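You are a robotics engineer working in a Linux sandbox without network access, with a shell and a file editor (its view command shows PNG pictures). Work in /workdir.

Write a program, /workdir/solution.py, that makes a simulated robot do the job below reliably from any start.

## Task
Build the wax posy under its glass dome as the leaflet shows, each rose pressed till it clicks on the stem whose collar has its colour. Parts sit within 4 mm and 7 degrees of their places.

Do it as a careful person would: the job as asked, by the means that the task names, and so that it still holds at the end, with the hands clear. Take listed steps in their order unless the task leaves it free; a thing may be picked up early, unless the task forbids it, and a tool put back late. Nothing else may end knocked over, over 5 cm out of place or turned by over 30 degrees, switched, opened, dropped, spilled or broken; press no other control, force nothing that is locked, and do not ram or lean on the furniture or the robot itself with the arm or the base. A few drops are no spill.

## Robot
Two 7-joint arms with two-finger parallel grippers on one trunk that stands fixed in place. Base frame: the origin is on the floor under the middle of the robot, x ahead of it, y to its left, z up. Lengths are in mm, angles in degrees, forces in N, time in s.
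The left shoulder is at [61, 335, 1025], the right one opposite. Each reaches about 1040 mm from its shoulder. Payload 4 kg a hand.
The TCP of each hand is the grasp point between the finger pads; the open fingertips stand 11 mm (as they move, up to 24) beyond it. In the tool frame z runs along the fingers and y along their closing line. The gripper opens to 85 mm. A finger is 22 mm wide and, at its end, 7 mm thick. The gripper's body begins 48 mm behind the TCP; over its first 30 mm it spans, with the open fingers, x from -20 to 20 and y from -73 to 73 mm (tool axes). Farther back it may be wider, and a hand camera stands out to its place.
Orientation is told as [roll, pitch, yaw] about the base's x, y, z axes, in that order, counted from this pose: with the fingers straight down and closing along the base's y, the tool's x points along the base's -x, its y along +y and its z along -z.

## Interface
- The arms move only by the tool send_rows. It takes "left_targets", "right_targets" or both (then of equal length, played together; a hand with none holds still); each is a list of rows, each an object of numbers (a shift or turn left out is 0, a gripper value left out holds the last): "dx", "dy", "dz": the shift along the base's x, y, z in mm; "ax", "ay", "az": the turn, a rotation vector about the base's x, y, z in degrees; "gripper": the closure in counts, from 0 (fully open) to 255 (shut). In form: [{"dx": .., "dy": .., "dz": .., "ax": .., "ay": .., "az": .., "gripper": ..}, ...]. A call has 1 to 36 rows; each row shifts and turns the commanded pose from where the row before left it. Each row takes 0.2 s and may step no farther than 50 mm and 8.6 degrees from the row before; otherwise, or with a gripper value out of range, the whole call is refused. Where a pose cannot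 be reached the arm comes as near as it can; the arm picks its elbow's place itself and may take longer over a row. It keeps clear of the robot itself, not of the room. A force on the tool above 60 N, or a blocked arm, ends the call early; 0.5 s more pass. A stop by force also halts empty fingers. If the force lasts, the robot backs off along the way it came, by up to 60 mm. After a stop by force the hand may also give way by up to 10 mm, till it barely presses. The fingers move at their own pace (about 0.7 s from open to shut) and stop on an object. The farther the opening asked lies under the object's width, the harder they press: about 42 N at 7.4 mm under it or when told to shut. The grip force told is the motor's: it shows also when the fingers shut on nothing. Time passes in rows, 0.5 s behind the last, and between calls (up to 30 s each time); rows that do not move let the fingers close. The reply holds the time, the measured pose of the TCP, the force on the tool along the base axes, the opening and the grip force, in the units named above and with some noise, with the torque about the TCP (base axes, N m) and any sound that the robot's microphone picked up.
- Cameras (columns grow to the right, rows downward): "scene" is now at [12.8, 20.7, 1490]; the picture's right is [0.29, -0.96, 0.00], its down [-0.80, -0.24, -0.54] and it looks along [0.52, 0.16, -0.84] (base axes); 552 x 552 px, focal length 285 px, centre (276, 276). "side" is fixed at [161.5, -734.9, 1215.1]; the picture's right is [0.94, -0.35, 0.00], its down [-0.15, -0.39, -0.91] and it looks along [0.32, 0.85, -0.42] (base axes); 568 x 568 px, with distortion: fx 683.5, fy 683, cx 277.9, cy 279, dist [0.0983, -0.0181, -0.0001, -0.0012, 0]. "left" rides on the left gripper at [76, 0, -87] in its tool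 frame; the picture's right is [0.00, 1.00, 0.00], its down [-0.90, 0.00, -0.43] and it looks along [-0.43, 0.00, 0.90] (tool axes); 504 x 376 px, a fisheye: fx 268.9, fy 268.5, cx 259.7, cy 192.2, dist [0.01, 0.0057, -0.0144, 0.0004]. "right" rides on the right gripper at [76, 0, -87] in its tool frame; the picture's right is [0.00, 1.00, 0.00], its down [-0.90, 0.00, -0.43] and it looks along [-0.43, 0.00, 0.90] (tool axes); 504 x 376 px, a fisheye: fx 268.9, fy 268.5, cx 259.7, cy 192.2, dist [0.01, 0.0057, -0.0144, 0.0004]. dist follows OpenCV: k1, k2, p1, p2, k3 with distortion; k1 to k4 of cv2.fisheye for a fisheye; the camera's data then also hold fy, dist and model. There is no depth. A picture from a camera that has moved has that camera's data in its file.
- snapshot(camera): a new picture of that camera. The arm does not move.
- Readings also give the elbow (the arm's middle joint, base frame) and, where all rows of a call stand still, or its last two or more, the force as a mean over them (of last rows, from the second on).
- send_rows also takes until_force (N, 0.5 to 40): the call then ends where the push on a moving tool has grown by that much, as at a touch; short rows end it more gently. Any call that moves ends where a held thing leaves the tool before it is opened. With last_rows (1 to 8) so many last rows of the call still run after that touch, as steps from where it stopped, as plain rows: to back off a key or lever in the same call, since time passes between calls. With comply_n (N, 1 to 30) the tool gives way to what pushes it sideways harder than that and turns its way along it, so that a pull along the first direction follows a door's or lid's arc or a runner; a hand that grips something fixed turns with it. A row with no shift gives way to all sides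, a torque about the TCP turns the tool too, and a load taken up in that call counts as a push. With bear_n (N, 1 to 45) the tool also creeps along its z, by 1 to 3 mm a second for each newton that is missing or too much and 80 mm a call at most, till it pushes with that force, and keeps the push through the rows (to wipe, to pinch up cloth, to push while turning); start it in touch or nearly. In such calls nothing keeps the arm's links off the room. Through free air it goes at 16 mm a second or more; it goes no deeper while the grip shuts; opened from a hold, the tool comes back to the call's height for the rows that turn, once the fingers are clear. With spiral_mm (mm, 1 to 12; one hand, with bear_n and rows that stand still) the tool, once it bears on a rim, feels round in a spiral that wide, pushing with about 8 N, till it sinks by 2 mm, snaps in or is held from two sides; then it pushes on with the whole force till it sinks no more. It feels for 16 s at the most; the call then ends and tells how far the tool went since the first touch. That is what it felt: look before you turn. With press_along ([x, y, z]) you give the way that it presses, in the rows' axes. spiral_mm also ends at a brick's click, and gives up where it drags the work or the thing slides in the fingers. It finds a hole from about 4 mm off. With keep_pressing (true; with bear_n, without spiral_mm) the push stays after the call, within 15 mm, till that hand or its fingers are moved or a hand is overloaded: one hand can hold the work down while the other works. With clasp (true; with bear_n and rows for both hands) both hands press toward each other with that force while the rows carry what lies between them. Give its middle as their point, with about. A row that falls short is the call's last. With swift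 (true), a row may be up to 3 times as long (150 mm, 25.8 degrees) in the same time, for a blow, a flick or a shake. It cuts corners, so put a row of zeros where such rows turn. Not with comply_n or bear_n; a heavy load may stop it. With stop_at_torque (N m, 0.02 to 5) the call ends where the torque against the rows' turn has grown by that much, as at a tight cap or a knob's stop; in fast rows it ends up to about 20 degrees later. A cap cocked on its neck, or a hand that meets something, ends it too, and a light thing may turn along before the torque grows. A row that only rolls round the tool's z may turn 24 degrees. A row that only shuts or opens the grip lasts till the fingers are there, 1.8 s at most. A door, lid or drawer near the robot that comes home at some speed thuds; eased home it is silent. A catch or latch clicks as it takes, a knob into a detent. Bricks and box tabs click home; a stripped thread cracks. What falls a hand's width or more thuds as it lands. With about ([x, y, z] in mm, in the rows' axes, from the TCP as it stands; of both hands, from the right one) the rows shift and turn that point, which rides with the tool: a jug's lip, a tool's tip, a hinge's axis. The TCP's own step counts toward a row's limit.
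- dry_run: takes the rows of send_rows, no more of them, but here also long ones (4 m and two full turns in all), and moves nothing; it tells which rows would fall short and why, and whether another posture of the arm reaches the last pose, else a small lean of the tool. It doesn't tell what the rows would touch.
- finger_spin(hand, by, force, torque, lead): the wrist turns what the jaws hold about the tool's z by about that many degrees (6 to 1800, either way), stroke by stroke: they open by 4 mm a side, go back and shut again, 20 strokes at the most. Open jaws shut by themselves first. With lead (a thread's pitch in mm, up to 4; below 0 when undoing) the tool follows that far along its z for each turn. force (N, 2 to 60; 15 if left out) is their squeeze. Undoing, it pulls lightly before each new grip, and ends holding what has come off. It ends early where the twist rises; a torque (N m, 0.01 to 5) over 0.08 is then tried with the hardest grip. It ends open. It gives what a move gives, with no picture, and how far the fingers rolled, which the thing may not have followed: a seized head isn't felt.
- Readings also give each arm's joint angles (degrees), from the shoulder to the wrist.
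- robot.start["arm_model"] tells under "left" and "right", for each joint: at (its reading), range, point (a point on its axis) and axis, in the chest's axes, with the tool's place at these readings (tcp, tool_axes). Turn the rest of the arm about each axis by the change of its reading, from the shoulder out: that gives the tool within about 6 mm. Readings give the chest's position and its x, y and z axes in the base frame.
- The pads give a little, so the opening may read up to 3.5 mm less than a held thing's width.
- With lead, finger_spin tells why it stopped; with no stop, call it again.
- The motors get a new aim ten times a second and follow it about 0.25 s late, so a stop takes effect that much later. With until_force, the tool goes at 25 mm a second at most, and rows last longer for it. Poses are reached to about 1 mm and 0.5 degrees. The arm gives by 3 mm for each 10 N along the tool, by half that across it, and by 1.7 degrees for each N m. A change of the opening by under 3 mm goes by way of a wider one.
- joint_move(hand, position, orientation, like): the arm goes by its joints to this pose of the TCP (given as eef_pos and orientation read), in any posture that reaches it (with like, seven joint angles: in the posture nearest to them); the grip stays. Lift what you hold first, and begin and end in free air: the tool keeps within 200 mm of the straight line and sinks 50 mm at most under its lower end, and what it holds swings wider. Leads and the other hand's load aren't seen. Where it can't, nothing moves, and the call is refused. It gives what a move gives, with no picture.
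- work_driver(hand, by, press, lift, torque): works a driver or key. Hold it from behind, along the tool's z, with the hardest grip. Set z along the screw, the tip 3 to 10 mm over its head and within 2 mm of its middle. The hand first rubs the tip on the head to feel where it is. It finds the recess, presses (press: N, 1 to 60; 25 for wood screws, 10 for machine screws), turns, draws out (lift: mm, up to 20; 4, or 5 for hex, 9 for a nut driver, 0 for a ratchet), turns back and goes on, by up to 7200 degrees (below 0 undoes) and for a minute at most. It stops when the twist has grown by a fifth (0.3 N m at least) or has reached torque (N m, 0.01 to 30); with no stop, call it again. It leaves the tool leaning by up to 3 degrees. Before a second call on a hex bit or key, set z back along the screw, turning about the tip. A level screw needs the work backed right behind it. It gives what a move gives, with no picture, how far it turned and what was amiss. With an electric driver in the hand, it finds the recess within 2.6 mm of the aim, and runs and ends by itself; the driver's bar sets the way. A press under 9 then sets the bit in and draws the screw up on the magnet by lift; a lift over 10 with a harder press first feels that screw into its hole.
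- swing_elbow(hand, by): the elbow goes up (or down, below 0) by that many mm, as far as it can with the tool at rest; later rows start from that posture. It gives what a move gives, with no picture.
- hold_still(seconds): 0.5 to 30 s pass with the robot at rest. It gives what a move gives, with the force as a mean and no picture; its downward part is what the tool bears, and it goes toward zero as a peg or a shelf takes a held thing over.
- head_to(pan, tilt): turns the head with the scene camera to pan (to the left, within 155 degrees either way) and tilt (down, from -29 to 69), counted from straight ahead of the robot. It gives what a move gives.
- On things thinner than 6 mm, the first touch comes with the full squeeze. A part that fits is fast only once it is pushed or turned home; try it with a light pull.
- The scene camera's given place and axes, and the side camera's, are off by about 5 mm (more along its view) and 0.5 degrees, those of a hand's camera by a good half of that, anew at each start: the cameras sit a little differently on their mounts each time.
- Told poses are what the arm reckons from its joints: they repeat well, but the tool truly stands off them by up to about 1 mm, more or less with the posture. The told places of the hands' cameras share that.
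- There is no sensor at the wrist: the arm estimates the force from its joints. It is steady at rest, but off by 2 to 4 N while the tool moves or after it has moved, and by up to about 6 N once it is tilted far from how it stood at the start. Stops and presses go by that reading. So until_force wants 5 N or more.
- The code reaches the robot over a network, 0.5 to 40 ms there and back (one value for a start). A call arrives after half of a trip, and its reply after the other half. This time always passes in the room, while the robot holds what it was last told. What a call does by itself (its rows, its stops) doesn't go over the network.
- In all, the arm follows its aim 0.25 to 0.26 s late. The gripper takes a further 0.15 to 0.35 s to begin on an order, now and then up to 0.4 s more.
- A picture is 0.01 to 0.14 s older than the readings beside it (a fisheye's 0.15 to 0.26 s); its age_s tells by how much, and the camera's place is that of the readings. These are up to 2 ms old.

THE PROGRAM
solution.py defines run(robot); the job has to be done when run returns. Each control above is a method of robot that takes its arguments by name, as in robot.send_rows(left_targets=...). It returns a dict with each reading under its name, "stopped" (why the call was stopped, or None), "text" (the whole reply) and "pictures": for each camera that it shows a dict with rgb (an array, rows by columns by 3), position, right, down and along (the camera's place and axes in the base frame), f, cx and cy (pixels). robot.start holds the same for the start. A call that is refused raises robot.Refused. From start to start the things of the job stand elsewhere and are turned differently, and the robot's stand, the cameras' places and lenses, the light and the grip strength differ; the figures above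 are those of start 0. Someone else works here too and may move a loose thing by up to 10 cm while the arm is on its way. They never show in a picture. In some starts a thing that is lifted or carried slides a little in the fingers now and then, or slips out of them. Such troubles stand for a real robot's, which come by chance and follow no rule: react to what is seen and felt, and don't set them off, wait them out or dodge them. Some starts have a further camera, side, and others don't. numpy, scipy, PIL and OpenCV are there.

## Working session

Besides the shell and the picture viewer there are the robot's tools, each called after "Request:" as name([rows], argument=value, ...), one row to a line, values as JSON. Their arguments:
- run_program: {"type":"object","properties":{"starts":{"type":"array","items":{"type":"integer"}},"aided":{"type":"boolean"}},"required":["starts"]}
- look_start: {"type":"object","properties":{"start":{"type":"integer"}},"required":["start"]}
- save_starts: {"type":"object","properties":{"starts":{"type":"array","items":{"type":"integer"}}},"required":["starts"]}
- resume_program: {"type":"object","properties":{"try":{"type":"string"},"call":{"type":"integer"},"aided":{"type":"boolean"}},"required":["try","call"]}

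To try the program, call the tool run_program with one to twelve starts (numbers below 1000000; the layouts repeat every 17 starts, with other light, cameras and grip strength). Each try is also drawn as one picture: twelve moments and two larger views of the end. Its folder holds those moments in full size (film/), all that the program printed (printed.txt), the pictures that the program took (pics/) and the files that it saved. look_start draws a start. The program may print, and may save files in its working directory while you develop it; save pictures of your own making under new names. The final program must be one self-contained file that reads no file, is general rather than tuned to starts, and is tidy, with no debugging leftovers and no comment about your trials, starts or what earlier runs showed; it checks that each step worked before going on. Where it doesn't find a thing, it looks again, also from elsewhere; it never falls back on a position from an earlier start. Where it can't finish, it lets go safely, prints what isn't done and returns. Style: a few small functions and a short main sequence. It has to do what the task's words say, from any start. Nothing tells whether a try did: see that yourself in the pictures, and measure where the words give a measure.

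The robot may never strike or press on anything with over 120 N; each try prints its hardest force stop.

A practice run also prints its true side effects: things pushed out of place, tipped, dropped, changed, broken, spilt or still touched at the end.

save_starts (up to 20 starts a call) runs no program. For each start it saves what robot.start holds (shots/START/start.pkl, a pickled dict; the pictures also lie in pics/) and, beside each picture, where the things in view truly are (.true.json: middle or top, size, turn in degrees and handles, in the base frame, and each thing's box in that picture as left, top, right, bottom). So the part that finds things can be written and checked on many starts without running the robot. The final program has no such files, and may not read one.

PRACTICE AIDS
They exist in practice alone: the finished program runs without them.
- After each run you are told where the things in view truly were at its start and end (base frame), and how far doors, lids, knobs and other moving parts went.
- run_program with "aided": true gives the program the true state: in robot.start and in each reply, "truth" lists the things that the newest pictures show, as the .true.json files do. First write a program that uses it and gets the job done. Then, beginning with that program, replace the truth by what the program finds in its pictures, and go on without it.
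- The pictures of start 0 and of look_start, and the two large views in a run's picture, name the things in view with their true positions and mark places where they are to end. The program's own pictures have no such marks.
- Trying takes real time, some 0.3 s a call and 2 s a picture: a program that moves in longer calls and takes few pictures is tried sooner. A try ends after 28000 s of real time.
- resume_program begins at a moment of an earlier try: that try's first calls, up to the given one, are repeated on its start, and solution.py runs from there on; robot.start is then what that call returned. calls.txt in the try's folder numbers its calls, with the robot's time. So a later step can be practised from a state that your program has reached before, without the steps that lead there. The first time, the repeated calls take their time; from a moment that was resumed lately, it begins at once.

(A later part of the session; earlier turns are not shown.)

View /workdir/pics/e037.png

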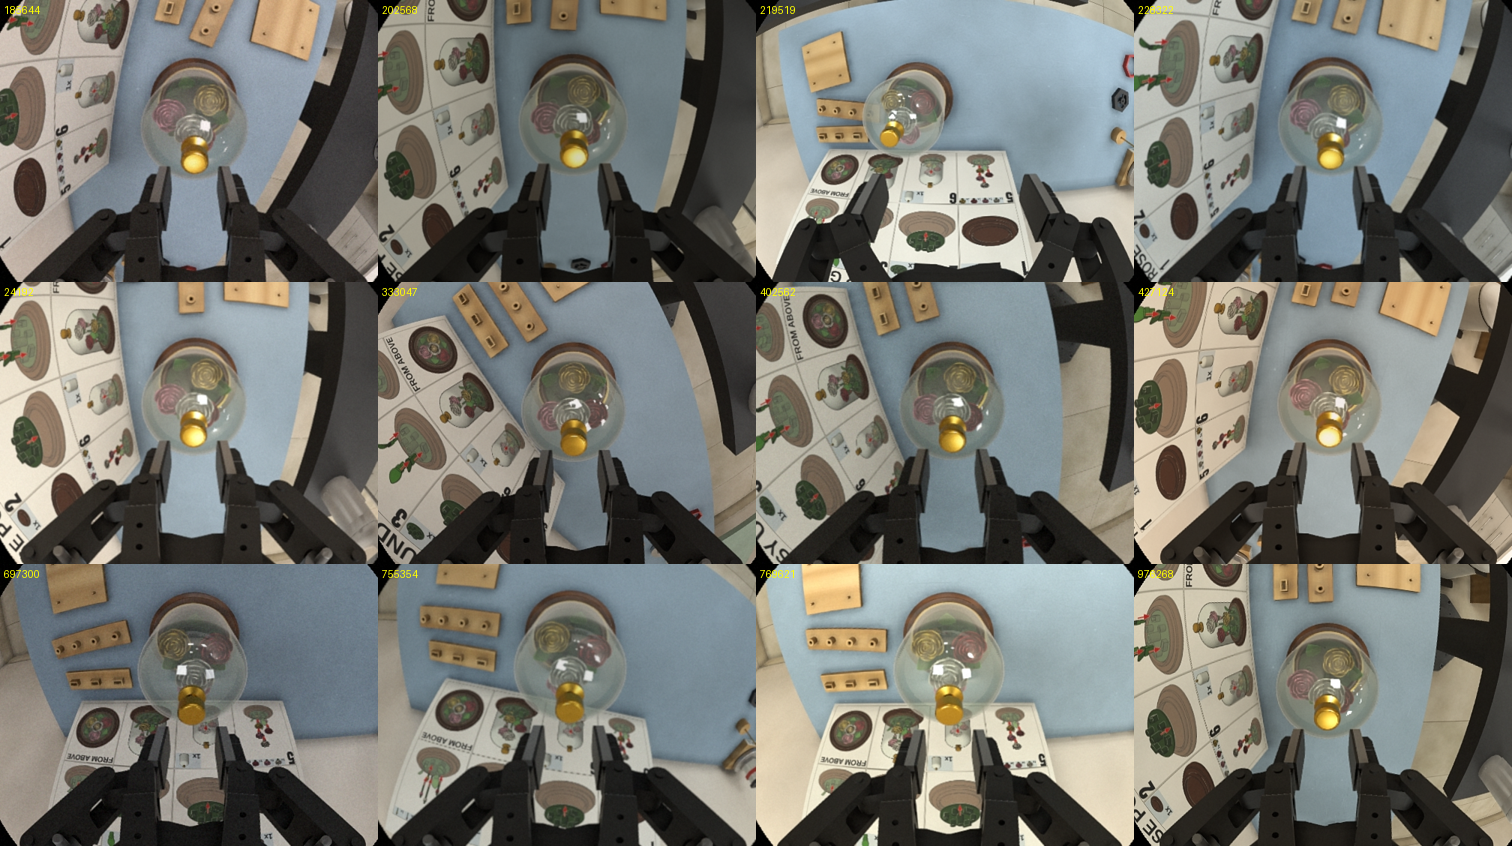

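Request:
run_program(starts=[185066,162491,294089,72733,369894,335912,910853,672106,653203,3940,664170,755478])

```text
start 185066: the program ran to its end; ended at 1398 s after 969 calls; force stops 0; side effects: none; picture: runs/038_start185066/film.png
truly, at the start (base frame, mm): green stem holder middle [372.0, 193.0, 756.0], turned -99.0 degrees; short stem middle [464.0, -64.0, 771.0], turned -97.0 degrees; medium stem middle [454.0, -144.0, 777.0], turned -97.0 degrees; long stem middle [459.0, -104.0, 784.0], turned -97.0 degrees; tall stem middle [449.0, -183.0, 798.0], turned -97.0 degrees; wax leaf middle [485.0, -257.0, 743.0], turned 74.0 degrees; wax leaf middle [648.0, -268.0, 743.0], turned -118.0 degrees; wax leaf middle [392.0, -213.0, 743.0], turned 7.0 degrees; glass dome middle [455.0, 348.0, 831.0], turned -127.0 degrees; yellow wax rose middle [298.0, -244.0, 757.0], turned 100.0 degrees; red wax rose middle [332.0, -27.0, 757.0], turned 130.0 degrees; pink wax rose middle [333.0, -171.0, 767.0], turned 85.0 degrees; white wax rose middle [317.0, 47.0, 757.0], turned -129.0 degrees; leaflet middle [639.0, 2.0, 888.0], turned -91.0 degrees; leaf rest middle [525.0, -135.0, 751.0], turned -90.0 degrees; walnut base middle [450.0, 50.0, 753.0], turned -90.0 degrees
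truly, at the end (base frame, mm): green stem holder middle [450.0, 50.0, 774.0], turned 150.0 degrees; short stem middle [464.0, -64.0, 771.0], turned -97.0 degrees; medium stem middle [454.0, -144.0, 777.0], turned -97.0 degrees; long stem middle [459.0, -104.0, 784.0], turned -97.0 degrees; tall stem middle [449.0, -183.0, 798.0], turned -97.0 degrees; wax leaf middle [411.0, 50.0, 787.0], turned 90.0 degrees; wax leaf middle [481.0, -9.0, 754.0], turned -14.0 degrees; wax leaf middle [470.0, 16.0, 787.0], turned -150.0 degrees; glass dome middle [455.0, 348.0, 831.0], turned -127.0 degrees; yellow wax rose middle [298.0, -244.0, 757.0], turned 100.0 degrees; red wax rose middle [332.0, -27.0, 757.0], turned 130.0 degrees; pink wax rose middle [333.0, -171.0, 767.0], turned 85.0 degrees; white wax rose middle [317.0, 47.0, 757.0], turned -129.0 degrees; brass wick pin middle [520.0, 567.0, 807.0], turned -90.0 degrees; black centring cap middle [425.0, 545.0, 748.0], turned -99.0 degrees; red collar middle [330.0, 570.0, 747.0], turned -76.0 degrees
Looking round again, as the right arm was stopped: stopped in row 28 (right hand): the held thing left the tool; the commanded pose is now the measured one.
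Looking round again, as there is no way to take the leaf.
Looking round again, as there is no way to take the leaf.
Looking round again, as there is no way to take the leaf.
Looking round again, as there is no way to take the leaf.
Looking round again, as there is no way to take the leaf.
Giving up, as there is no way to take the leaf.
Not done: leaf, yellow stem, red stem, pink stem, white stem, yellow rose, red rose, pink rose, white rose, dome

start 162491: the program ran to its end; ended at 1054 s after 913 calls; force stops 0; side effects: none; picture: runs/038_start162491/film.png
truly, at the start (base frame, mm): green stem holder middle [323.0, 362.0, 756.0], turned 96.0 degrees; short stem middle [470.0, -16.0, 771.0], turned -90.0 degrees; medium stem middle [470.0, -96.0, 777.0], turned -90.0 degrees; long stem middle [470.0, -56.0, 784.0], turned -90.0 degrees; tall stem middle [470.0, -136.0, 798.0], turned -90.0 degrees; wax leaf middle [316.0, 248.0, 743.0], turned 44.0 degrees; wax leaf middle [372.0, 18.0, 743.0], turned 15.0 degrees; wax leaf middle [504.0, -190.0, 743.0], turned 36.0 degrees; glass dome middle [464.0, 315.0, 831.0], turned -100.0 degrees; yellow wax rose middle [381.0, -187.0, 757.0], turned 42.0 degrees; red wax rose middle [285.0, -204.0, 757.0], turned 50.0 degrees; pink wax rose middle [377.0, -87.0, 767.0], turned 60.0 degrees; white wax rose middle [309.0, 28.0, 757.0], turned 118.0 degrees; stem rest middle [470.0, -76.0, 752.0], turned -90.0 degrees; leaf rest middle [525.0, -85.0, 751.0], turned -90.0 degrees; rose rest middle [361.0, -87.0, 749.0], turned -90.0 degrees
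truly, at the end (base frame, mm): green stem holder middle [451.0, 100.0, 774.0], turned 30.0 degrees; short stem middle [436.0, 75.0, 785.0], turned -121.0 degrees; medium stem middle [436.0, 126.0, 791.0], turned 89.0 degrees; long stem middle [480.0, 100.0, 798.0], turned -107.0 degrees; tall stem middle [451.0, 100.0, 812.0], turned -91.0 degrees; wax leaf middle [471.0, 135.0, 787.0], turned -30.0 degrees; wax leaf middle [470.0, 66.0, 787.0], turned -150.0 degrees; wax leaf middle [411.0, 101.0, 787.0], turned 90.0 degrees; glass dome middle [450.0, 101.0, 849.0], turned -100.0 degrees; yellow wax rose middle [436.0, 75.0, 815.0], turned -18.0 degrees; red wax rose middle [436.0, 125.0, 828.0], turned -126.0 degrees; pink wax rose middle [480.0, 100.0, 841.0], turned 105.0 degrees; white wax rose middle [450.0, 100.0, 870.0], turned 133.0 degrees; brass wick pin middle [520.0, 617.0, 807.0], turned -90.0 degrees; black centring cap middle [425.0, 595.0, 748.0], turned -99.0 degrees; red collar middle [330.0, 620.0, 747.0], turned -76.0 degrees
The posy stands under its dome.

start 294089: the program ran to its end; ended at 965 s after 856 calls; force stops 0; side effects: none; picture: runs/038_start294089/film.png
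truly, at the start (base frame, mm): green stem holder middle [329.0, 317.0, 756.0], turned 56.0 degrees; short stem middle [456.0, -70.0, 771.0], turned -95.0 degrees; medium stem middle [449.0, -149.0, 777.0], turned -95.0 degrees; long stem middle [452.0, -110.0, 784.0], turned -95.0 degrees; tall stem middle [446.0, -189.0, 798.0], turned -95.0 degrees; wax leaf middle [533.0, -234.0, 743.0], turned 120.0 degrees; wax leaf middle [431.0, -257.0, 743.0], turned -145.0 degrees; wax leaf middle [509.0, -109.0, 748.0], turned 95.0 degrees; glass dome middle [478.0, 236.0, 831.0], turned -96.0 degrees; yellow wax rose middle [342.0, -272.0, 757.0], turned -20.0 degrees; red wax rose middle [330.0, 154.0, 757.0], turned 149.0 degrees; pink wax rose middle [488.0, -264.0, 757.0], turned -105.0 degrees; white wax rose middle [329.0, 53.0, 757.0], turned 146.0 degrees; leaflet middle [630.0, 59.0, 888.0], turned -90.0 degrees; leaf rest middle [525.0, -135.0, 751.0], turned -90.0 degrees; stem rest middle [451.0, -130.0, 752.0], turned -95.0 degrees
truly, at the end (base frame, mm): green stem holder middle [450.0, 51.0, 774.0], turned 32.0 degrees; short stem middle [436.0, 25.0, 785.0], turned -111.0 degrees; medium stem middle [434.0, 76.0, 791.0], turned 118.0 degrees; long stem middle [479.0, 52.0, 798.0], turned -108.0 degrees; tall stem middle [450.0, 51.0, 812.0], turned -108.0 degrees; wax leaf middle [410.0, 49.0, 787.0], turned 92.0 degrees; wax leaf middle [471.0, 17.0, 787.0], turned -148.0 degrees; wax leaf middle [469.0, 86.0, 787.0], turned -28.0 degrees; glass dome middle [451.0, 50.0, 849.0], turned -96.0 degrees; yellow wax rose middle [436.0, 25.0, 815.0], turned -80.0 degrees; red wax rose middle [434.0, 75.0, 828.0], turned -61.0 degrees; pink wax rose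 middle [479.0, 52.0, 841.0], turned 135.0 degrees; white wax rose middle [451.0, 52.0, 870.0], turned 131.0 degrees; brass wick pin middle [520.0, 567.0, 807.0], turned -90.0 degrees; black centring cap middle [425.0, 545.0, 748.0], turned -99.0 degrees; red collar middle [330.0, 570.0, 747.0], turned -76.0 degrees
The posy stands under its dome.

start 72733: the program ran to its end; ended at 1177 s after 1028 calls; force stops 0; side effects: none; picture: runs/038_start72733/film.png
truly, at the start (base frame, mm): green stem holder middle [343.0, 327.0, 756.0], turned 86.0 degrees; short stem middle [449.0, -34.0, 771.0], turned -90.0 degrees; medium stem middle [449.0, -114.0, 777.0], turned -90.0 degrees; long stem middle [449.0, -74.0, 784.0], turned -90.0 degrees; tall stem middle [449.0, -154.0, 798.0], turned -90.0 degrees; wax leaf middle [289.0, 96.0, 743.0], turned 116.0 degrees; wax leaf middle [514.0, -75.0, 755.0], turned 12.0 degrees; wax leaf middle [591.0, -215.0, 743.0], turned 114.0 degrees; glass dome middle [494.0, 271.0, 831.0], turned -96.0 degrees; yellow wax rose middle [270.0, -1.0, 757.0], turned -105.0 degrees; red wax rose middle [338.0, 21.0, 757.0], turned -9.0 degrees; pink wax rose middle [429.0, -220.0, 757.0], turned 0.0 degrees; white wax rose middle [312.0, -196.0, 757.0], turned -42.0 degrees; leaflet middle [634.0, 70.0, 888.0], turned -90.0 degrees; walnut base middle [450.0, 100.0, 753.0], turned -90.0 degrees; leaf rest middle [525.0, -73.0, 751.0], turned -84.0 degrees
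truly, at the end (base frame, mm): green stem holder middle [450.0, 100.0, 774.0], turned 30.0 degrees; short stem middle [435.0, 75.0, 785.0], turned -104.0 degrees; medium stem middle [436.0, 125.0, 791.0], turned 120.0 degrees; long stem middle [479.0, 100.0, 798.0], turned -115.0 degrees; tall stem middle [450.0, 100.0, 812.0], turned -89.0 degrees; wax leaf middle [410.0, 100.0, 787.0], turned 90.0 degrees; wax leaf middle [470.0, 134.0, 787.0], turned -30.0 degrees; wax leaf middle [470.0, 65.0, 787.0], turned -150.0 degrees; glass dome middle [451.0, 101.0, 849.0], turned -96.0 degrees; yellow wax rose middle [436.0, 75.0, 815.0], turned 166.0 degrees; red wax rose middle [436.0, 125.0, 828.0], turned 156.0 degrees; pink wax rose middle [479.0, 100.0, 841.0], turned 75.0 degrees; white wax rose middle [450.0, 100.0, 870.0], turned 48.0 degrees; brass wick pin middle [520.0, 617.0, 807.0], turned -90.0 degrees; black centring cap middle [425.0, 595.0, 748.0], turned -99.0 degrees; red collar middle [330.0, 620.0, 747.0], turned -76.0 degrees
Looking round again, as the left arm was stopped: stopped in row 9 (left hand): the held thing left the tool; the commanded pose is now the measured one.
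Looking round again, as the left arm was stopped: stopped in row 1 (left hand): the held thing left the tool; the commanded pose is now the measured one.
Looking round again, as the left arm was stopped: stopped in row 1 (left hand): the held thing left the tool; the commanded pose is now the measured one.
The posy stands under its dome.

start 369894: the program ran to its end; ended at 1442 s after 1213 calls; force stops 0; side effects: none; picture: runs/038_start369894/film.png
truly, at the start (base frame, mm): green stem holder middle [361.0, 39.0, 756.0], turned -2.0 degrees; short stem middle [512.0, -86.0, 771.0], turned -88.0 degrees; medium stem middle [516.0, -166.0, 777.0], turned -88.0 degrees; long stem middle [514.0, -126.0, 784.0], turned -88.0 degrees; tall stem middle [517.0, -206.0, 798.0], turned -88.0 degrees; wax leaf middle [436.0, -56.0, 743.0], turned 92.0 degrees; wax leaf middle [450.0, -256.0, 743.0], turned 53.0 degrees; wax leaf middle [618.0, -95.0, 752.0], turned 35.0 degrees; glass dome middle [504.0, 286.0, 831.0], turned -94.0 degrees; yellow wax rose middle [409.0, -252.0, 757.0], turned 108.0 degrees; red wax rose middle [325.0, -203.0, 757.0], turned 9.0 degrees; pink wax rose middle [539.0, -274.0, 757.0], turned -163.0 degrees; white wax rose middle [337.0, -109.0, 757.0], turned 139.0 degrees; walnut base middle [500.0, 50.0, 753.0], turned -90.0 degrees; leaflet middle [686.0, 35.0, 888.0], turned -90.0 degrees; rose rest middle [400.0, -140.0, 749.0], turned -90.0 degrees
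truly, at the end (base frame, mm): green stem holder middle [500.0, 51.0, 774.0], turned -91.0 degrees; short stem middle [485.0, 26.0, 785.0], turned -89.0 degrees; medium stem middle [485.0, 76.0, 792.0], turned 122.0 degrees; long stem middle [529.0, 51.0, 798.0], turned -103.0 degrees; tall stem middle [500.0, 52.0, 812.0], turned -87.0 degrees; wax leaf middle [460.0, 51.0, 787.0], turned 89.0 degrees; wax leaf middle [520.0, 16.0, 787.0], turned -151.0 degrees; wax leaf middle [520.0, 85.0, 787.0], turned -31.0 degrees; glass dome middle [499.0, 52.0, 849.0], turned -94.0 degrees; yellow wax rose middle [485.0, 26.0, 815.0], turned 47.0 degrees; red wax rose middle [483.0, 75.0, 828.0], turned 144.0 degrees; pink wax rose middle [529.0, 51.0, 841.0], turned -105.0 degrees; white wax rose middle [500.0, 53.0, 870.0], turned -131.0 degrees; red collar middle [380.0, 570.0, 747.0], turned -76.0 degrees; brass wick pin middle [570.0, 567.0, 807.0], turned -90.0 degrees; black centring cap middle [475.0, 545.0, 748.0], turned -99.0 degrees
Looking round again, as the right arm was stopped: stopped in row 13 (right hand): the held thing left the tool; the commanded pose is now the measured one.
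Looking round again, as the right arm was stopped: stopped in row 8 (right hand): the held thing left the tool; the commanded pose is now the measured one.
The posy stands under its dome.

start 335912: the program ran to its end; ended at 1028 s after 911 calls; force stops 0; side effects: none; picture: runs/038_start335912/film.png
truly, at the start (base frame, mm): green stem holder middle [400.0, 187.0, 756.0], turned 69.0 degrees; short stem middle [562.0, -76.0, 771.0], turned -88.0 degrees; medium stem middle [565.0, -156.0, 777.0], turned -88.0 degrees; long stem middle [563.0, -116.0, 784.0], turned -88.0 degrees; tall stem middle [566.0, -196.0, 798.0], turned -88.0 degrees; wax leaf middle [657.0, -46.0, 743.0], turned -65.0 degrees; wax leaf middle [651.0, -100.0, 748.0], turned -28.0 degrees; wax leaf middle [623.0, -219.0, 747.0], turned 17.0 degrees; glass dome middle [558.0, 248.0, 831.0], turned 105.0 degrees; yellow wax rose middle [551.0, -274.0, 757.0], turned 39.0 degrees; red wax rose middle [454.0, -241.0, 757.0], turned 2.0 degrees; pink wax rose middle [390.0, -43.0, 757.0], turned 89.0 degrees; white wax rose middle [490.0, -67.0, 754.0], turned 39.0 degrees; walnut base middle [550.0, 50.0, 753.0], turned -90.0 degrees; leaflet middle [738.0, 18.0, 888.0], turned -89.0 degrees; rose rest middle [450.0, -140.0, 749.0], turned -90.0 degrees
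truly, at the end (base frame, mm): green stem holder middle [551.0, 51.0, 774.0], turned 28.0 degrees; short stem middle [536.0, 26.0, 785.0], turned -106.0 degrees; medium stem middle [537.0, 76.0, 791.0], turned 106.0 degrees; long stem middle [580.0, 50.0, 798.0], turned -105.0 degrees; tall stem middle [551.0, 51.0, 812.0], turned -90.0 degrees; wax leaf middle [572.0, 84.0, 787.0], turned -32.0 degrees; wax leaf middle [511.0, 52.0, 787.0], turned 88.0 degrees; wax leaf middle [570.0, 16.0, 787.0], turned -152.0 degrees; glass dome middle [551.0, 51.0, 849.0], turned 105.0 degrees; yellow wax rose middle [536.0, 26.0, 815.0], turned 24.0 degrees; red wax rose middle [537.0, 76.0, 828.0], turned -178.0 degrees; pink wax rose middle [580.0, 50.0, 841.0], turned 120.0 degrees; white wax rose middle [551.0, 51.0, 870.0], turned 66.0 degrees; red collar middle [430.0, 570.0, 747.0], turned -76.0 degrees; black centring cap middle [525.0, 545.0, 748.0], turned -99.0 degrees; brass wick pin middle [620.0, 567.0, 807.0], turned -90.0 degrees
The posy stands under its dome.

start 910853: the program ran to its end; ended at 935 s after 817 calls; force stops 0; side effects: none; picture: runs/038_start910853/film.png
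truly, at the start (base frame, mm): green stem holder middle [429.0, 107.0, 756.0], turned 166.0 degrees; short stem middle [610.0, -85.0, 771.0], turned -90.0 degrees; medium stem middle [610.0, -165.0, 777.0], turned -90.0 degrees; long stem middle [610.0, -125.0, 784.0], turned -90.0 degrees; tall stem middle [610.0, -205.0, 798.0], turned -90.0 degrees; wax leaf middle [704.0, -230.0, 743.0], turned 97.0 degrees; wax leaf middle [806.0, -267.0, 743.0], turned -154.0 degrees; wax leaf middle [707.0, -265.0, 743.0], turned -81.0 degrees; glass dome middle [613.0, 248.0, 831.0], turned 23.0 degrees; yellow wax rose middle [445.0, 9.0, 757.0], turned -135.0 degrees; red wax rose middle [436.0, -232.0, 757.0], turned 68.0 degrees; pink wax rose middle [443.0, -128.0, 767.0], turned 166.0 degrees; white wax rose middle [507.0, -247.0, 757.0], turned 11.0 degrees; walnut base middle [600.0, 50.0, 753.0], turned -90.0 degrees; leaflet middle [787.0, 41.0, 888.0], turned -89.0 degrees; rose rest middle [495.0, -136.0, 749.0], turned -91.0 degrees
truly, at the end (base frame, mm): green stem holder middle [600.0, 50.0, 774.0], turned 152.0 degrees; short stem middle [586.0, 25.0, 785.0], turned -73.0 degrees; medium stem middle [585.0, 74.0, 792.0], turned 91.0 degrees; long stem middle [629.0, 51.0, 798.0], turned -116.0 degrees; tall stem middle [600.0, 51.0, 812.0], turned -103.0 degrees; wax leaf middle [621.0, 17.0, 787.0], turned -148.0 degrees; wax leaf middle [560.0, 48.0, 787.0], turned 92.0 degrees; wax leaf middle [618.0, 85.0, 787.0], turned -28.0 degrees; glass dome middle [601.0, 51.0, 849.0], turned -37.0 degrees; yellow wax rose middle [587.0, 27.0, 815.0], turned -179.0 degrees; red wax rose middle [586.0, 72.0, 828.0], turned -112.0 degrees; pink wax rose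 middle [630.0, 51.0, 841.0], turned -149.0 degrees; white wax rose middle [600.0, 53.0, 870.0], turned 87.0 degrees; red collar middle [480.0, 570.0, 747.0], turned -76.0 degrees; black centring cap middle [575.0, 545.0, 748.0], turned -99.0 degrees; brass wick pin middle [670.0, 567.0, 807.0], turned -90.0 degrees
The posy stands under its dome.

start 672106: the program ran to its end; ended at 794 s after 722 calls; force stops 0; side effects: none; picture: runs/038_start672106/film.png
truly, at the start (base frame, mm): green stem holder middle [426.0, 131.0, 756.0], turned -89.0 degrees; short stem middle [539.0, -176.0, 771.0], turned -84.0 degrees; medium stem middle [548.0, -255.0, 777.0], turned -84.0 degrees; long stem middle [544.0, -215.0, 784.0], turned -84.0 degrees; tall stem middle [553.0, -295.0, 798.0], turned -84.0 degrees; wax leaf middle [416.0, -66.0, 743.0], turned 124.0 degrees; wax leaf middle [440.0, -370.0, 743.0], turned -136.0 degrees; wax leaf middle [508.0, -367.0, 743.0], turned -105.0 degrees; glass dome middle [598.0, 110.0, 831.0], turned 89.0 degrees; yellow wax rose middle [396.0, 39.0, 757.0], turned -102.0 degrees; red wax rose middle [395.0, -111.0, 757.0], turned 159.0 degrees; pink wax rose middle [455.0, -250.0, 767.0], turned -76.0 degrees; white wax rose middle [472.0, -174.0, 757.0], turned -48.0 degrees; walnut base middle [550.0, -50.0, 753.0], turned -90.0 degrees; stem rest middle [546.0, -235.0, 752.0], turned -84.0 degrees; leaf rest middle [625.0, -235.0, 751.0], turned -90.0 degrees
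truly, at the end (base frame, mm): green stem holder middle [551.0, -49.0, 774.0], turned -90.0 degrees; short stem middle [536.0, -74.0, 785.0], turned -53.0 degrees; medium stem middle [536.0, -24.0, 791.0], turned 113.0 degrees; long stem middle [580.0, -49.0, 798.0], turned -98.0 degrees; tall stem middle [551.0, -49.0, 812.0], turned -83.0 degrees; wax leaf middle [511.0, -49.0, 787.0], turned 90.0 degrees; wax leaf middle [571.0, -83.0, 787.0], turned -150.0 degrees; wax leaf middle [571.0, -14.0, 787.0], turned -30.0 degrees; glass dome middle [550.0, -49.0, 849.0], turned 29.0 degrees; yellow wax rose middle [536.0, -74.0, 815.0], turned -131.0 degrees; red wax rose middle [536.0, -24.0, 828.0], turned -35.0 degrees; pink wax rose middle [580.0, -48.0, 841.0], turned -1.0 degrees; white wax rose middle [551.0, -48.0, 870.0], turned -3.0 degrees; red collar middle [430.0, 470.0, 747.0], turned -76.0 degrees; clear mould half middle [462.0, 733.0, 782.0], turned -78.0 degrees; mould foot middle [550.0, 590.0, 754.0], turned -90.0 degrees
The posy stands under its dome.

start 653203: the program ran to its end; ended at 929 s after 835 calls; force stops 0; side effects: none; picture: runs/038_start653203/film.png
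truly, at the start (base frame, mm): green stem holder middle [343.0, 193.0, 756.0], turned -85.0 degrees; short stem middle [460.0, -85.0, 771.0], turned -90.0 degrees; medium stem middle [460.0, -165.0, 777.0], turned -90.0 degrees; long stem middle [460.0, -125.0, 784.0], turned -90.0 degrees; tall stem middle [460.0, -205.0, 798.0], turned -90.0 degrees; wax leaf middle [415.0, 175.0, 743.0], turned 115.0 degrees; wax leaf middle [486.0, 184.0, 743.0], turned -20.0 degrees; wax leaf middle [633.0, -220.0, 743.0], turned 1.0 degrees; glass dome middle [473.0, 384.0, 831.0], turned -143.0 degrees; yellow wax rose middle [286.0, -120.0, 755.0], turned 161.0 degrees; red wax rose middle [375.0, -62.0, 757.0], turned 85.0 degrees; pink wax rose middle [351.0, -246.0, 757.0], turned -122.0 degrees; white wax rose middle [312.0, 68.0, 757.0], turned -93.0 degrees; leaf rest middle [525.0, -135.0, 751.0], turned -90.0 degrees; stem rest middle [460.0, -145.0, 752.0], turned -90.0 degrees; leaflet middle [629.0, 57.0, 888.0], turned -89.0 degrees
truly, at the end (base frame, mm): green stem holder middle [451.0, 50.0, 774.0], turned -90.0 degrees; short stem middle [437.0, 25.0, 785.0], turned -90.0 degrees; medium stem middle [437.0, 75.0, 791.0], turned 121.0 degrees; long stem middle [480.0, 50.0, 798.0], turned -105.0 degrees; tall stem middle [451.0, 50.0, 812.0], turned -89.0 degrees; wax leaf middle [471.0, 16.0, 787.0], turned -150.0 degrees; wax leaf middle [471.0, 84.0, 787.0], turned -30.0 degrees; wax leaf middle [411.0, 50.0, 787.0], turned 90.0 degrees; glass dome middle [449.0, 51.0, 849.0], turned -143.0 degrees; yellow wax rose middle [437.0, 25.0, 815.0], turned 33.0 degrees; red wax rose middle [437.0, 75.0, 828.0], turned -39.0 degrees; pink wax rose middle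 [480.0, 50.0, 841.0], turned -122.0 degrees; white wax rose middle [451.0, 51.0, 870.0], turned 131.0 degrees; brass wick pin middle [520.0, 567.0, 807.0], turned -90.0 degrees; black centring cap middle [425.0, 545.0, 748.0], turned -99.0 degrees; red collar middle [330.0, 570.0, 747.0], turned -76.0 degrees
The posy stands under its dome.

start 3940: the program ran to its end; ended at 1116 s after 1005 calls; force stops 0; side effects: none; picture: runs/038_start3940/film.png
truly, at the start (base frame, mm): green stem holder middle [297.0, 162.0, 756.0], turned 55.0 degrees; short stem middle [461.0, -126.0, 771.0], turned -95.0 degrees; medium stem middle [455.0, -206.0, 777.0], turned -95.0 degrees; long stem middle [458.0, -166.0, 784.0], turned -95.0 degrees; tall stem middle [452.0, -246.0, 798.0], turned -95.0 degrees; wax leaf middle [417.0, -323.0, 743.0], turned -87.0 degrees; wax leaf middle [302.0, 69.0, 743.0], turned 68.0 degrees; wax leaf middle [515.0, -127.0, 748.0], turned 86.0 degrees; glass dome middle [459.0, 285.0, 831.0], turned -99.0 degrees; yellow wax rose middle [275.0, -206.0, 757.0], turned -18.0 degrees; red wax rose middle [341.0, -297.0, 757.0], turned 114.0 degrees; pink wax rose middle [305.0, -111.0, 757.0], turned -88.0 degrees; white wax rose middle [313.0, -35.0, 757.0], turned 49.0 degrees; leaf rest middle [531.0, -194.0, 751.0], turned -89.0 degrees; leaflet middle [635.0, -22.0, 888.0], turned -92.0 degrees; stem rest middle [457.0, -186.0, 752.0], turned -95.0 degrees
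truly, at the end (base frame, mm): green stem holder middle [450.0, 1.0, 774.0], turned 30.0 degrees; short stem middle [435.0, -24.0, 785.0], turned -94.0 degrees; medium stem middle [436.0, 26.0, 791.0], turned 115.0 degrees; long stem middle [479.0, 1.0, 798.0], turned -105.0 degrees; tall stem middle [450.0, 1.0, 812.0], turned -93.0 degrees; wax leaf middle [470.0, -34.0, 787.0], turned -150.0 degrees; wax leaf middle [410.0, 1.0, 787.0], turned 90.0 degrees; wax leaf middle [470.0, 35.0, 787.0], turned -30.0 degrees; glass dome middle [450.0, 1.0, 849.0], turned -94.0 degrees; yellow wax rose middle [435.0, -24.0, 815.0], turned -124.0 degrees; red wax rose middle [436.0, 26.0, 828.0], turned -33.0 degrees; pink wax rose middle [480.0, 1.0, 841.0], turned -13.0 degrees; white wax rose middle [450.0, 1.0, 870.0], turned 79.0 degrees; brass wick pin middle [520.0, 517.0, 807.0], turned -90.0 degrees; black centring cap middle [425.0, 495.0, 748.0], turned -99.0 degrees; red collar middle [330.0, 520.0, 747.0], turned -76.0 degrees
Looking round again, as the right arm was stopped: stopped in row 11 (right hand): the held thing left the tool; the commanded pose is now the measured one.
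Looking round again, as the right arm was stopped: stopped in row 17 (right hand): the held thing left the tool; the commanded pose is now the measured one.
The posy stands under its dome.

start 664170: the program ran to its end; ended at 652 s after 637 calls; force stops 0; side effects: none; picture: runs/038_start664170/film.png
truly, at the start (base frame, mm): green stem holder middle [441.0, 55.0, 756.0], turned 170.0 degrees; short stem middle [600.0, -121.0, 771.0], turned -98.0 degrees; medium stem middle [588.0, -200.0, 777.0], turned -98.0 degrees; long stem middle [594.0, -160.0, 784.0], turned -98.0 degrees; tall stem middle [582.0, -239.0, 798.0], turned -98.0 degrees; wax leaf middle [479.0, -81.0, 743.0], turned 131.0 degrees; wax leaf middle [620.0, 153.0, 743.0], turned 80.0 degrees; wax leaf middle [550.0, 129.0, 743.0], turned 117.0 degrees; glass dome middle [585.0, 293.0, 831.0], turned 98.0 degrees; yellow wax rose middle [615.0, -317.0, 757.0], turned -58.0 degrees; red wax rose middle [507.0, -288.0, 757.0], turned 111.0 degrees; pink wax rose middle [431.0, -223.0, 767.0], turned 12.0 degrees; white wax rose middle [434.0, -75.0, 757.0], turned 22.0 degrees; walnut base middle [600.0, 0.0, 753.0], turned -90.0 degrees; leaflet middle [789.0, -37.0, 888.0], turned -91.0 degrees; rose rest middle [481.0, -186.0, 749.0], turned -93.0 degrees
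truly, at the end (base frame, mm): green stem holder middle [601.0, 0.0, 774.0], turned 152.0 degrees; short stem middle [588.0, -25.0, 785.0], turned -81.0 degrees; medium stem middle [586.0, 25.0, 792.0], turned 83.0 degrees; long stem middle [629.0, 1.0, 798.0], turned -127.0 degrees; tall stem middle [600.0, 0.0, 812.0], turned -96.0 degrees; wax leaf middle [561.0, -2.0, 787.0], turned 92.0 degrees; wax leaf middle [622.0, -34.0, 787.0], turned -148.0 degrees; wax leaf middle [619.0, 35.0, 787.0], turned -28.0 degrees; glass dome middle [601.0, 0.0, 849.0], turned 8.0 degrees; yellow wax rose middle [589.0, -25.0, 815.0], turned -58.0 degrees; red wax rose middle [588.0, 24.0, 828.0], turned -39.0 degrees; pink wax rose middle [630.0, 1.0, 841.0], turned 87.0 degrees; white wax rose middle [601.0, 1.0, 870.0], turned 67.0 degrees; red collar middle [480.0, 520.0, 747.0], turned -76.0 degrees; black centring cap middle [575.0, 495.0, 748.0], turned -99.0 degrees; mould foot middle [600.0, 640.0, 754.0], turned -90.0 degrees
The posy stands under its dome.

start 755478: the program ran to its end; ended at 972 s after 893 calls; force stops 0; side effects: none; picture: runs/038_start755478/film.png
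truly, at the start (base frame, mm): green stem holder middle [322.0, 308.0, 756.0], turned -82.0 degrees; short stem middle [410.0, -35.0, 771.0], turned -90.0 degrees; medium stem middle [410.0, -115.0, 777.0], turned -90.0 degrees; long stem middle [410.0, -75.0, 784.0], turned -90.0 degrees; tall stem middle [410.0, -155.0, 798.0], turned -90.0 degrees; wax leaf middle [339.0, 228.0, 743.0], turned -69.0 degrees; wax leaf middle [334.0, -229.0, 743.0], turned -86.0 degrees; wax leaf middle [469.0, -184.0, 743.0], turned 51.0 degrees; glass dome middle [480.0, 405.0, 831.0], turned -30.0 degrees; yellow wax rose middle [258.0, 181.0, 757.0], turned 107.0 degrees; red wax rose middle [246.0, 38.0, 757.0], turned 11.0 degrees; pink wax rose middle [243.0, -206.0, 757.0], turned 120.0 degrees; white wax rose middle [296.0, -139.0, 767.0], turned 11.0 degrees; leaf rest middle [475.0, -85.0, 751.0], turned -90.0 degrees; leaflet middle [573.0, 79.0, 888.0], turned -90.0 degrees; stem rest middle [410.0, -95.0, 752.0], turned -90.0 degrees
truly, at the end (base frame, mm): green stem holder middle [400.0, 100.0, 774.0], turned -90.0 degrees; short stem middle [386.0, 75.0, 785.0], turned -104.0 degrees; medium stem middle [386.0, 125.0, 791.0], turned 121.0 degrees; long stem middle [429.0, 100.0, 798.0], turned -101.0 degrees; tall stem middle [401.0, 100.0, 812.0], turned -88.0 degrees; wax leaf middle [420.0, 134.0, 787.0], turned -30.0 degrees; wax leaf middle [420.0, 66.0, 787.0], turned -150.0 degrees; wax leaf middle [361.0, 100.0, 787.0], turned 90.0 degrees; glass dome middle [400.0, 100.0, 849.0], turned -30.0 degrees; yellow wax rose middle [386.0, 75.0, 815.0], turned 32.0 degrees; red wax rose middle [386.0, 125.0, 828.0], turned 161.0 degrees; pink wax rose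 middle [429.0, 100.0, 841.0], turned -128.0 degrees; white wax rose middle [401.0, 101.0, 870.0], turned 86.0 degrees; black centring cap middle [375.0, 595.0, 748.0], turned -99.0 degrees; pin block middle [470.0, 615.0, 753.0], turned -90.0 degrees; red collar middle [280.0, 620.0, 747.0], turned -76.0 degrees
Looking round again, as the right arm was stopped: stopped in row 2 (right hand): the held thing left the tool; the commanded pose is now the measured one.
The posy stands under its dome.
```

```bash
cd /workdir; ls runs/038_start185066/pics | wc -l; ls runs/038_start185066/pics | grep png | tr '\n' ' ' | cut -c1-3000; echo; cat dev/sheet.py; cat dev/unaided.py; cat dev/u1.py
```

```text
286
000_left.png 000_right.png 000_scene.png 000_side.png 016_left.png 024_left.png 031_left.png 038_left.png 045_left.png 058_right.png 065_right.png 072_right.png 078_right.png 085_right.png 092_right.png 1003_right.png 1009_right.png 1015_right.png 1021_right.png 102_right.png 105_right.png 116_right.png 119_right.png 132_right.png 139_right.png 146_right.png 152_right.png 161_right.png 165_right.png 197_left.png 203_left.png 210_left.png 224_right.png 228_right.png 237_right.png 240_right.png 244_right.png 247_right.png 260_right.png 272_left.png 276_left.png 302_left.png 310_left.png 316_left.png 329_right.png 332_right.png 342_right.png 345_right.png 358_right.png 368_right.png 371_right.png 389_left.png 395_left.png 402_left.png 408_left.png 417_right.png 424_right.png 430_right.png 436_right.png 442_right.png 448_right.png 455_right.png 461_right.png 467_right.png 474_right.png 480_right.png 486_right.png 498_left.png 504_left.png 510_left.png 516_left.png 526_right.png 532_right.png 538_right.png 544_right.png 550_right.png 556_right.png 563_right.png 569_right.png 575_right.png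 581_right.png 588_right.png 594_right.png 605_left.png 611_left.png 618_left.png 624_left.png 633_right.png 639_right.png 645_right.png 651_right.png 657_right.png 664_right.png 670_right.png 676_right.png 683_right.png 689_right.png 695_right.png 701_right.png 713_left.png 719_left.png 725_left.png 731_left.png 740_right.png 746_right.png 753_right.png 759_right.png 765_right.png 771_right.png 777_right.png 784_right.png 790_right.png 796_right.png 802_right.png 808_right.png 820_left.png 826_left.png 832_left.png 838_left.png 847_right.png 853_right.png 859_right.png 865_right.png 872_right.png 878_right.png 884_right.png 890_right.png 896_right.png 903_right.png 909_right.png 915_right.png 926_left.png 932_left.png 938_left.png 944_left.png 954_right.png 960_right.png 966_right.png 972_right.png 978_right.png 984_right.png 990_right.png 996_right.png 

import sys, glob
from PIL import Image, ImageDraw
run, out, ns = sys.argv[1], sys.argv[2], sys.argv[3:]
W = Image.new('RGB', (504 * 3, 376 * ((len(ns) + 2) // 3)))
for i, n in enumerate(ns):
    m = Image.open(glob.glob(f'runs/{run}/pics/{int(n):03d}_*.png')[0]).convert('RGB'); ImageDraw.Draw(m).text((250, 360), n, fill='yellow')
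    W.paste(m, (i % 3 * 504, i // 3 * 376))
W.save(out)
exec(open('/workdir/dev/w.py').read())
import json, glob
from PIL import Image
TOLD = pose(Rotation.from_matrix(np.array([[0,1,0],[-.9,0,-.43],[-.43,0,.9]]).T).as_matrix(), [76,0,-87])
def uview(W, run, n, opening):
    f = glob.glob('/workdir/runs/%s/pics/%03d_*.json' % (run, n))[0]; d = json.load(open(f))
    d['rgb'] = np.array(Image.open(f[:-4] + 'png').convert('RGB'))
    arm = W.arms['right' in f]
    eye = pose(Rotation.from_matrix(np.c_[d['right'], d['down'], d['along']]).as_matrix(), d['position'])
    arm.pose, arm.opening = eye @ inverse(TOLD), opening
    return View(arm, d)
def uworld(run, first, base):
    W = World(FR()); ns = sorted(int(f.split('/')[-1].split('_')[0]) for f in glob.glob('/workdir/runs/%s/pics/*.json' % run))
    ns = [n for n in ns if n >= first][:10]
    views = [uview(W, run, n, o) for n, o in zip(ns, (85,60,40,25,85,60,40,25,10,85))]
    W.base.pose, W.base.done = pose(p=base), True
    W.table = Table(views, W.base.pose)
    return W, views
def seat(W, n):
    for p in W.parts[1:n+1]:
        p.pose = p.places()[0]; p.done = True
exec(open('/workdir/dev/unaided.py').read())
W, views = uworld('033_start185644', 920, [450, 50, 740]); seat(W, 8)
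for p in sorted(W.parts[9:], key=lambda p: -p.width):
    find(W, p, views, p.rests); print(p.name, p.score, apply(p.pose, p.mark), angle(p.pose[:3,2], UP))
W.table.add_strangers(W.parts)
p = W.parts[9]
W.busy = W.arms[0]; W.arms[0].pose = pose(hand_turn(0), [500,120,895]); W.arms[1].pose = W.arms[1].parking
pickle.dump((W.table.__dict__, [q.pose for q in W.parts]), open('/tmp/u1.pkl','wb'))
room = Room(W, p)
F = sorted(fitting(room, p, rough_grasps(p, p.pose)), key=itemgetter(0))
print(len(F), sum(a.side=='right' for _,a,_,_ in F))
for side in ('left','right'):
    for c,a,h,o in [f for f in F if f[1].side==side][:5]: print(side, '%.1f'%c, a.course(h).round(), '%.2f'%a.strain(h))
t0=time.time()
for pl, way in islice(plans(W, p, False, 99), 4): print(pl.arm.side, '%.1f'%pl.cost, [pl.arm.course(T).round() for T in way], time.time()-t0)
```

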